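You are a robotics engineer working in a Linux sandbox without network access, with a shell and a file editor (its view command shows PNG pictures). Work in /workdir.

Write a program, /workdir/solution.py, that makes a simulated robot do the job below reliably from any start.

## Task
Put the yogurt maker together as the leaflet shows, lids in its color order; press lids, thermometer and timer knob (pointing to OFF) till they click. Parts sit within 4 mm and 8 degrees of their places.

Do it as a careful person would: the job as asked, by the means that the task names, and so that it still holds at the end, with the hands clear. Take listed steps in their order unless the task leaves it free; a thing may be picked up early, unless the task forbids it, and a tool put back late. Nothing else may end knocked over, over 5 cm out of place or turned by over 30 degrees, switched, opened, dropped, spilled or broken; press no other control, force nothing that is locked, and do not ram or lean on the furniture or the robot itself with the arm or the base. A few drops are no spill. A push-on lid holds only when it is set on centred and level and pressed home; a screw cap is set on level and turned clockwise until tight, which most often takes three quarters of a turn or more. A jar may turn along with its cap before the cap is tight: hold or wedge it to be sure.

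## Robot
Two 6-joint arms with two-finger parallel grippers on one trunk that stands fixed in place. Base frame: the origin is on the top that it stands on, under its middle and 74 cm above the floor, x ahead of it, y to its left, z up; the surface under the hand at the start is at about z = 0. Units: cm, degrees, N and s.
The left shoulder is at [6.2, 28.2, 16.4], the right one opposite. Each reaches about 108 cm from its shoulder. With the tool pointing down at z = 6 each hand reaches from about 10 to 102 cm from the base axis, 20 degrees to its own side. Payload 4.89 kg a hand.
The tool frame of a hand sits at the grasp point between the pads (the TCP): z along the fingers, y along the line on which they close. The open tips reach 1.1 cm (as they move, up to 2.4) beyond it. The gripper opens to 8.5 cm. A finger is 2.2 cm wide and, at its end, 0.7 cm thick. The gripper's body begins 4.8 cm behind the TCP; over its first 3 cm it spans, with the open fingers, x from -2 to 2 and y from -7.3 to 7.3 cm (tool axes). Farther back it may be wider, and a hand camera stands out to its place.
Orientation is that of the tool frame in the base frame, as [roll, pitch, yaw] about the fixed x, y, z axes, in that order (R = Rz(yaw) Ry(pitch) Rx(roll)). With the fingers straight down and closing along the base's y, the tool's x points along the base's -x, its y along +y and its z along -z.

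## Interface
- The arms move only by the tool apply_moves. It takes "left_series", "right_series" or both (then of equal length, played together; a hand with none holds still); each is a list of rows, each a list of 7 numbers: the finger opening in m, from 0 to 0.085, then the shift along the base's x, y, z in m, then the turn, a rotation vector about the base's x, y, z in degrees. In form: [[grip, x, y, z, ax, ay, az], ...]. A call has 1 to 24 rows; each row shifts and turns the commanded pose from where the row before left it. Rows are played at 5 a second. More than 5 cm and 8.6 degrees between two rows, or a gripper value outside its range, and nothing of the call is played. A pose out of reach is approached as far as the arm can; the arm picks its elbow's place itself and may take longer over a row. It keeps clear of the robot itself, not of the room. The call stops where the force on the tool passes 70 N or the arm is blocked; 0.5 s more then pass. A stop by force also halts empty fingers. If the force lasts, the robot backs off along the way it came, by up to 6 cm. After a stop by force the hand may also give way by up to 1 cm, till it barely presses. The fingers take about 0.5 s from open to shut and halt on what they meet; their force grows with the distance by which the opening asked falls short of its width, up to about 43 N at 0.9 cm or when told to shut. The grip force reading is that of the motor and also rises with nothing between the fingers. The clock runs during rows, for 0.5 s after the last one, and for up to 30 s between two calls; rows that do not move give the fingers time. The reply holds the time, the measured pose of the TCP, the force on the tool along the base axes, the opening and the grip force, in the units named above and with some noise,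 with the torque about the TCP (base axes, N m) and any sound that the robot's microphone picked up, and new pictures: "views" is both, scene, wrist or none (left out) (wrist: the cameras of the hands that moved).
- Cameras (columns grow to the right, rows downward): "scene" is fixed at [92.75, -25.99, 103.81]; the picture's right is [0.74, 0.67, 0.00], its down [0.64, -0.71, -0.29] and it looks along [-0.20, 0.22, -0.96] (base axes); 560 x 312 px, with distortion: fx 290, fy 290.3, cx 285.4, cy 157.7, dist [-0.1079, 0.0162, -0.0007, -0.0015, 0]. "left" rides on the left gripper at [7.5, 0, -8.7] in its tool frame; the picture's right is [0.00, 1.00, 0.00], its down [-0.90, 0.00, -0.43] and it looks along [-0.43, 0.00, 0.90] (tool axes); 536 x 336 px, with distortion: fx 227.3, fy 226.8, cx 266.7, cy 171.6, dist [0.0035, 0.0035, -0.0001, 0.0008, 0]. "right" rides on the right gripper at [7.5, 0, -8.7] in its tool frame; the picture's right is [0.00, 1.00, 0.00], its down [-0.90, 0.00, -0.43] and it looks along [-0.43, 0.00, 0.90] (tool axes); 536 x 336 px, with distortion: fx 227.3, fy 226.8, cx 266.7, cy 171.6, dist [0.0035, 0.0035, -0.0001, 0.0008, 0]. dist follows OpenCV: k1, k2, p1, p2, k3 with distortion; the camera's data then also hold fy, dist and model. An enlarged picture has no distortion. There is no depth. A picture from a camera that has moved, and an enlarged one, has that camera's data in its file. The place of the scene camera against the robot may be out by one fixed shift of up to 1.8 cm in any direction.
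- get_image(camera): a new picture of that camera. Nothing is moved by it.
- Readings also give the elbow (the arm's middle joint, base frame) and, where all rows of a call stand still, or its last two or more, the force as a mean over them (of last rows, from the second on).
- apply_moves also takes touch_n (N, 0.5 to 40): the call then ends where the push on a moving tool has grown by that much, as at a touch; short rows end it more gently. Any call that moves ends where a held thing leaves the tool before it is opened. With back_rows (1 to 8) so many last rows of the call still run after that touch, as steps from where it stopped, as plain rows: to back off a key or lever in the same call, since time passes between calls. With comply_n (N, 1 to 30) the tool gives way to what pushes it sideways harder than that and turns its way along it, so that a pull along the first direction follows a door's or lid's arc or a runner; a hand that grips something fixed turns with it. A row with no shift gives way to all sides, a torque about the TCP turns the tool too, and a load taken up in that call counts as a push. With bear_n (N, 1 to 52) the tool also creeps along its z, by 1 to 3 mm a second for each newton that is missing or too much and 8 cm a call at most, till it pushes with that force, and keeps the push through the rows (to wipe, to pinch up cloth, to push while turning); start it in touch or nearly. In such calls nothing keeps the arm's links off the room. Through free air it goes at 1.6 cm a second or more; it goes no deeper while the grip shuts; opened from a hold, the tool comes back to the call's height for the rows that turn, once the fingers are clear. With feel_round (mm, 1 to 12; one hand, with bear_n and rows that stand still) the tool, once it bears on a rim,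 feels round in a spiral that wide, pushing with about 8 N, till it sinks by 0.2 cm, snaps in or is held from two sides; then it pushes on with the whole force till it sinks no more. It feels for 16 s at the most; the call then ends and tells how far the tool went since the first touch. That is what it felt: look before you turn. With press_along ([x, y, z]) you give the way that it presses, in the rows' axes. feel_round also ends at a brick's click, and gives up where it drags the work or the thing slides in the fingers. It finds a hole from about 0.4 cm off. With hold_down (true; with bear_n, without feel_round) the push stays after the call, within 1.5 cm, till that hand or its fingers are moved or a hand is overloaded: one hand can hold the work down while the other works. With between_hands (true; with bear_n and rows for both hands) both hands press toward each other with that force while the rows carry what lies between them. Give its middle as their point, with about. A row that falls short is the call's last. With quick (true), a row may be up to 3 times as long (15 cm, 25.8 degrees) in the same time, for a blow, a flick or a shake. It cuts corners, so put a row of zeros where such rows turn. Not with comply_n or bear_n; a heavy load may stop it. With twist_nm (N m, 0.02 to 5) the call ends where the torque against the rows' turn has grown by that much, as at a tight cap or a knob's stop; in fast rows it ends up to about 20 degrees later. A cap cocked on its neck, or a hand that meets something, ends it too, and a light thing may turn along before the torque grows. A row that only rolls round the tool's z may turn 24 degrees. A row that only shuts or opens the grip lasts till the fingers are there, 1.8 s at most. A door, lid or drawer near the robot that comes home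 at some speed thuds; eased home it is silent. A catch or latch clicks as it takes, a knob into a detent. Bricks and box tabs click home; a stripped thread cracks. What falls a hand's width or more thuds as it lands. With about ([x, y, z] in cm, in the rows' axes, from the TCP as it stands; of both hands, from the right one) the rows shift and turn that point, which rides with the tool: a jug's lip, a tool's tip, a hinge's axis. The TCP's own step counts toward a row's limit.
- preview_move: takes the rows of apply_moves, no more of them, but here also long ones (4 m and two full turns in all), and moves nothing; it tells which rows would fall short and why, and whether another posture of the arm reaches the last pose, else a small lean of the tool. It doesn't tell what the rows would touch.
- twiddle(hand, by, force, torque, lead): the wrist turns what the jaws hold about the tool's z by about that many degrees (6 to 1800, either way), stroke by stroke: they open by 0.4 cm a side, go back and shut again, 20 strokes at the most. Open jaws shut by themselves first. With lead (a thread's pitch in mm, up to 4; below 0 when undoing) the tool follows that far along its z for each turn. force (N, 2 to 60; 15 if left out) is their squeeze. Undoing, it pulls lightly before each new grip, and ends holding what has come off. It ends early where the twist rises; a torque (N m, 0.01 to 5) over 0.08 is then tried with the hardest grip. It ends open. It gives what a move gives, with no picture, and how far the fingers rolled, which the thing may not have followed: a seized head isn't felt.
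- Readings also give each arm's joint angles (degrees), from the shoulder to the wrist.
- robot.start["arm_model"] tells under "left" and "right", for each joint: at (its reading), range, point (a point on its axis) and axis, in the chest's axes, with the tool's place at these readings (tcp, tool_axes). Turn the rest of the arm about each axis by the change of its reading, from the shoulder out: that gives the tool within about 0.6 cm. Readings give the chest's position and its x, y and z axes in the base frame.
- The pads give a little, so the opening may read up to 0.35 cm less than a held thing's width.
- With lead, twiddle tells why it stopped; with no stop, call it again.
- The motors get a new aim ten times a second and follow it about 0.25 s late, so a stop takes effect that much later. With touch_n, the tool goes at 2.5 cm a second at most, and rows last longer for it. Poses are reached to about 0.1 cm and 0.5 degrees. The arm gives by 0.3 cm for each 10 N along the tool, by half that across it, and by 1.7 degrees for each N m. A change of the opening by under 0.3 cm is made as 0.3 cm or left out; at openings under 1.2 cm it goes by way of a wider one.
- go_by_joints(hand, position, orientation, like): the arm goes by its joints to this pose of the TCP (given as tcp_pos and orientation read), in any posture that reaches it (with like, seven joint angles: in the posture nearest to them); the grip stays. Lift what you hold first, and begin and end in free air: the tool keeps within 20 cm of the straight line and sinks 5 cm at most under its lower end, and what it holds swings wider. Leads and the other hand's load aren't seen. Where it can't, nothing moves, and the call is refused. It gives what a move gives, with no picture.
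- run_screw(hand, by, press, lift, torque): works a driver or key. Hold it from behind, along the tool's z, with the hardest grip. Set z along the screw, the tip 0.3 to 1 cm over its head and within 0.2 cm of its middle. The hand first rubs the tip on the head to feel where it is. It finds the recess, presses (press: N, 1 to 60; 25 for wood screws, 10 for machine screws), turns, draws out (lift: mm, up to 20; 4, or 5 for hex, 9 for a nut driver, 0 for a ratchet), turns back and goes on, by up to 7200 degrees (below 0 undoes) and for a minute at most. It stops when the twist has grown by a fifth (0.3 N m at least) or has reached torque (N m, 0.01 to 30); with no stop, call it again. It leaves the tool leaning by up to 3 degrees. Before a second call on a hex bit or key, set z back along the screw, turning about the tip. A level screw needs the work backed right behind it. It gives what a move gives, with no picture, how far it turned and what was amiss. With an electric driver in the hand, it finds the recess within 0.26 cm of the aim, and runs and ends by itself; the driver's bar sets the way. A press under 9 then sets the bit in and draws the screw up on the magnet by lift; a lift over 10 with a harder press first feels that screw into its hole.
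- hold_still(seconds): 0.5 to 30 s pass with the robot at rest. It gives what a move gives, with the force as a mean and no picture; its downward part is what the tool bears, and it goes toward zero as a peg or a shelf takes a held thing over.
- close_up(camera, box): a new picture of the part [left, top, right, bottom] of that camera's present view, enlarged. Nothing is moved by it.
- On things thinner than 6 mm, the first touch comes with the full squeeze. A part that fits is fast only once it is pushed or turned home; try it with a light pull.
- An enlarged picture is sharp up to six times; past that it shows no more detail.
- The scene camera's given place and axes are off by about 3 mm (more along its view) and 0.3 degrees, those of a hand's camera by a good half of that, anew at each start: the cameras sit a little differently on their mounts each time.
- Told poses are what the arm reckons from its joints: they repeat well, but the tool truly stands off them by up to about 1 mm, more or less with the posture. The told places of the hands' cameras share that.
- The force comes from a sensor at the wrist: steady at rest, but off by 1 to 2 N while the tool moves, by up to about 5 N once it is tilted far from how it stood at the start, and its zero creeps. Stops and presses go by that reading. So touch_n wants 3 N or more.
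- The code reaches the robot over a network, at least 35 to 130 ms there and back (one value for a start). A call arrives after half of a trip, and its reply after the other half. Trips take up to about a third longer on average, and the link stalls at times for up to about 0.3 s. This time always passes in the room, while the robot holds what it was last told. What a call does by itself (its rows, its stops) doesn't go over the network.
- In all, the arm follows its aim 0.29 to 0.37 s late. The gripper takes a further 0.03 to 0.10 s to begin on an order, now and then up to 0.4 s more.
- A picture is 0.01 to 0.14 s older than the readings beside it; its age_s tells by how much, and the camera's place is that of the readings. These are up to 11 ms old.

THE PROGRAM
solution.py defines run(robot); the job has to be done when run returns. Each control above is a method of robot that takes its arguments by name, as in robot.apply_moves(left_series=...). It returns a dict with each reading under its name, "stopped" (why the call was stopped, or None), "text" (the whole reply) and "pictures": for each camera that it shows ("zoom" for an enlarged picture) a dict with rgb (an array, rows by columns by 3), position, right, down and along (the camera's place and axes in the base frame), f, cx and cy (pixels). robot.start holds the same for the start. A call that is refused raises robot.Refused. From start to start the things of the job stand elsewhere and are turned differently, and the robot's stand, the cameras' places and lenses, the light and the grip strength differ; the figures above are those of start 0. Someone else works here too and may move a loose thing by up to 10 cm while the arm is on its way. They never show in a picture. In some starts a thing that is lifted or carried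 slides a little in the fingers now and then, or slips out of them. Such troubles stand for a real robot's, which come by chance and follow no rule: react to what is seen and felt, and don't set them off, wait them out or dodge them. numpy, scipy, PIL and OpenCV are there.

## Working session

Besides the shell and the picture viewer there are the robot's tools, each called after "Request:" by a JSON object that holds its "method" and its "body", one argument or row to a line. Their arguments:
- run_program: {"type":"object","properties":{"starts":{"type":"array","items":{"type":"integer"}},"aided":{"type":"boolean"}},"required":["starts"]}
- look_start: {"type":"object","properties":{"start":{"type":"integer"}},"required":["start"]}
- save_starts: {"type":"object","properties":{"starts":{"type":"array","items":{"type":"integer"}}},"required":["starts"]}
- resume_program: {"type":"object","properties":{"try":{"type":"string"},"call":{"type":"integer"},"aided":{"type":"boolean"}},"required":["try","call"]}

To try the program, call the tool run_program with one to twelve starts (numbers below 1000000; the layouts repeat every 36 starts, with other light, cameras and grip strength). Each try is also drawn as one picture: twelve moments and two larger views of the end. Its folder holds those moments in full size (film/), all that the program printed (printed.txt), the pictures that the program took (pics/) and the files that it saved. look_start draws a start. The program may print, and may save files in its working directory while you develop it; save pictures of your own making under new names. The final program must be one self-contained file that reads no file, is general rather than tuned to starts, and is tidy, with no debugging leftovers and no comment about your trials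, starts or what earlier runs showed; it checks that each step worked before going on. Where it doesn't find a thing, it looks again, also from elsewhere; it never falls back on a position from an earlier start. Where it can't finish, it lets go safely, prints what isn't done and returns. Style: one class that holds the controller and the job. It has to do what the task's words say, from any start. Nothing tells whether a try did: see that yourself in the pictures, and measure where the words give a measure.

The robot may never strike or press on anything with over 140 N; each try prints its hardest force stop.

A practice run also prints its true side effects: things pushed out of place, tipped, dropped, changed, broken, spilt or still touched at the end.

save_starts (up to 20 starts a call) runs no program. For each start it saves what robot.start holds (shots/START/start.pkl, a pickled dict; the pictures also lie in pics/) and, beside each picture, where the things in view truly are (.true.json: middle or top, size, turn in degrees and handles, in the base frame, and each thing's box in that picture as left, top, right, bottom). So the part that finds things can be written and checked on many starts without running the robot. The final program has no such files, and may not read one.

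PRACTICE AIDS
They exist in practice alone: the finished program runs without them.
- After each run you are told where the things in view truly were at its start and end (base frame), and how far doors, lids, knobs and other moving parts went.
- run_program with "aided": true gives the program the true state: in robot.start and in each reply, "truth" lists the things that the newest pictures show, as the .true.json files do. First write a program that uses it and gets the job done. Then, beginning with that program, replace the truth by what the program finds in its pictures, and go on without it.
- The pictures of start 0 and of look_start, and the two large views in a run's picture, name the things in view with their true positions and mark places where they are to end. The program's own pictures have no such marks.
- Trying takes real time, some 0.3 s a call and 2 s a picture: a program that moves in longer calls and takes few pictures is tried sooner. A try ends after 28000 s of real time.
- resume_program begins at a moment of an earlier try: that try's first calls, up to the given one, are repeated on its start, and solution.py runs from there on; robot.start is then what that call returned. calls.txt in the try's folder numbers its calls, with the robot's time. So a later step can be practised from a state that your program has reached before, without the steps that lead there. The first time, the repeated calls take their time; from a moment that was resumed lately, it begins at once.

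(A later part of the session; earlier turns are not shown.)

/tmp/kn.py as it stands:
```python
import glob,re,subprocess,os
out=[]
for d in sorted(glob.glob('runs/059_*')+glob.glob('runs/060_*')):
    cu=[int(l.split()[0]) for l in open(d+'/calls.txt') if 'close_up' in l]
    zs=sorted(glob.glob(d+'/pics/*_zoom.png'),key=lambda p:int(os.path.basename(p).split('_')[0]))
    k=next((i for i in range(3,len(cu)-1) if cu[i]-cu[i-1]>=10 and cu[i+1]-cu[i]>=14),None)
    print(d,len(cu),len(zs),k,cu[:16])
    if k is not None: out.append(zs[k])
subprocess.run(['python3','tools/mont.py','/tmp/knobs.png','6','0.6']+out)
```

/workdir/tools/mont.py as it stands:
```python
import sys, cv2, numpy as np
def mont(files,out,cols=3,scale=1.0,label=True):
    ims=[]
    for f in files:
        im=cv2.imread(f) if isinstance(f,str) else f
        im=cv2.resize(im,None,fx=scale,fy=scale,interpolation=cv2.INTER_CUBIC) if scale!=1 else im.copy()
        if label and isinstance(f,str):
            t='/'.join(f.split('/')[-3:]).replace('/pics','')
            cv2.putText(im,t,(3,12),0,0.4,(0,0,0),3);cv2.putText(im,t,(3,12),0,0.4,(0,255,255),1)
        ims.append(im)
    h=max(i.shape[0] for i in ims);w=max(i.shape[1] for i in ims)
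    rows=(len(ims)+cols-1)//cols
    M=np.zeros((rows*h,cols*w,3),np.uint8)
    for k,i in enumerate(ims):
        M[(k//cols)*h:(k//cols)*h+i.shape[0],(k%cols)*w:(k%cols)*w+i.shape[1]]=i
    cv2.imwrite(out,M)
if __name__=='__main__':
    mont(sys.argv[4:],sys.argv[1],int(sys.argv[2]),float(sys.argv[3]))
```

View /tmp/knobs.png

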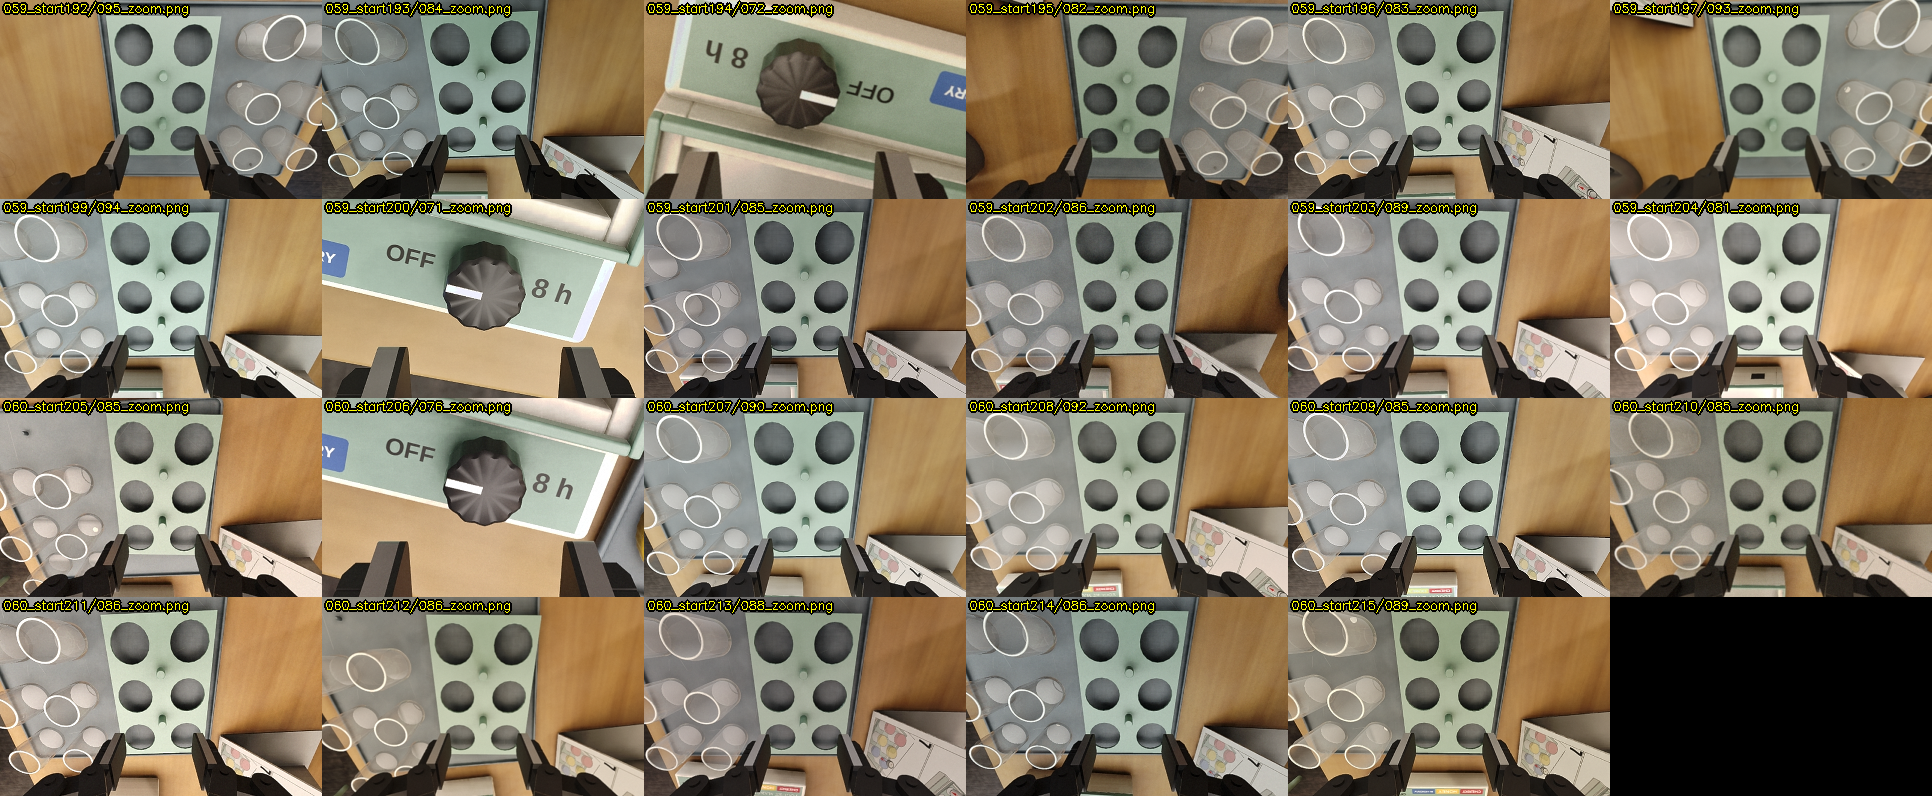

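```bash
cd /workdir && sed -i 's/if k is not None: out.append(zs\[k\])/out.append(zs[7 if "210" in d else 6])/; /print(d/d' /tmp/kn.py && python3 /tmp/kn.py; grep -n -i "click" solution.py
```

```text
197:        """Notes a click that a reply tells of, and hands the reply on."""
198:        self.snapped |= any(line.startswith("heard") and ("snap" in line or "click" in line)
1103:        """Presses on a part's top with the shut finger tips, ever harder, till it clicks."""
1116:        self.need(self.snapped, f"the {part.kind} did not click")
1280:        """Fits a part to the first vacant one of some places on its host, and presses it home if it clicks."""
```

View /tmp/knobs.png

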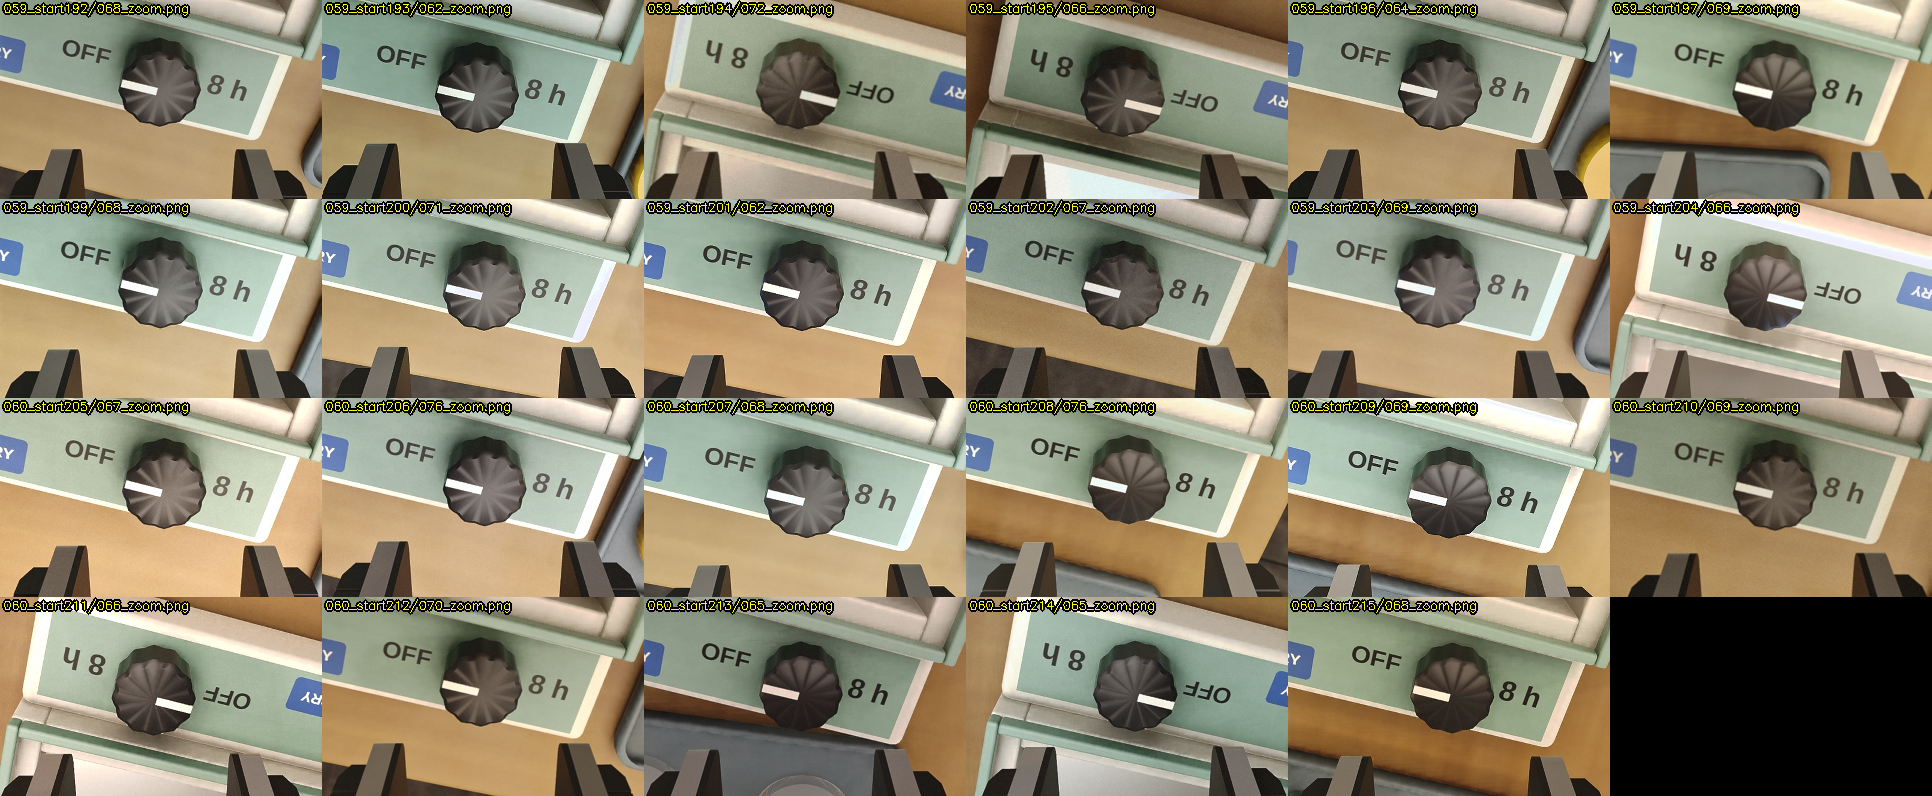

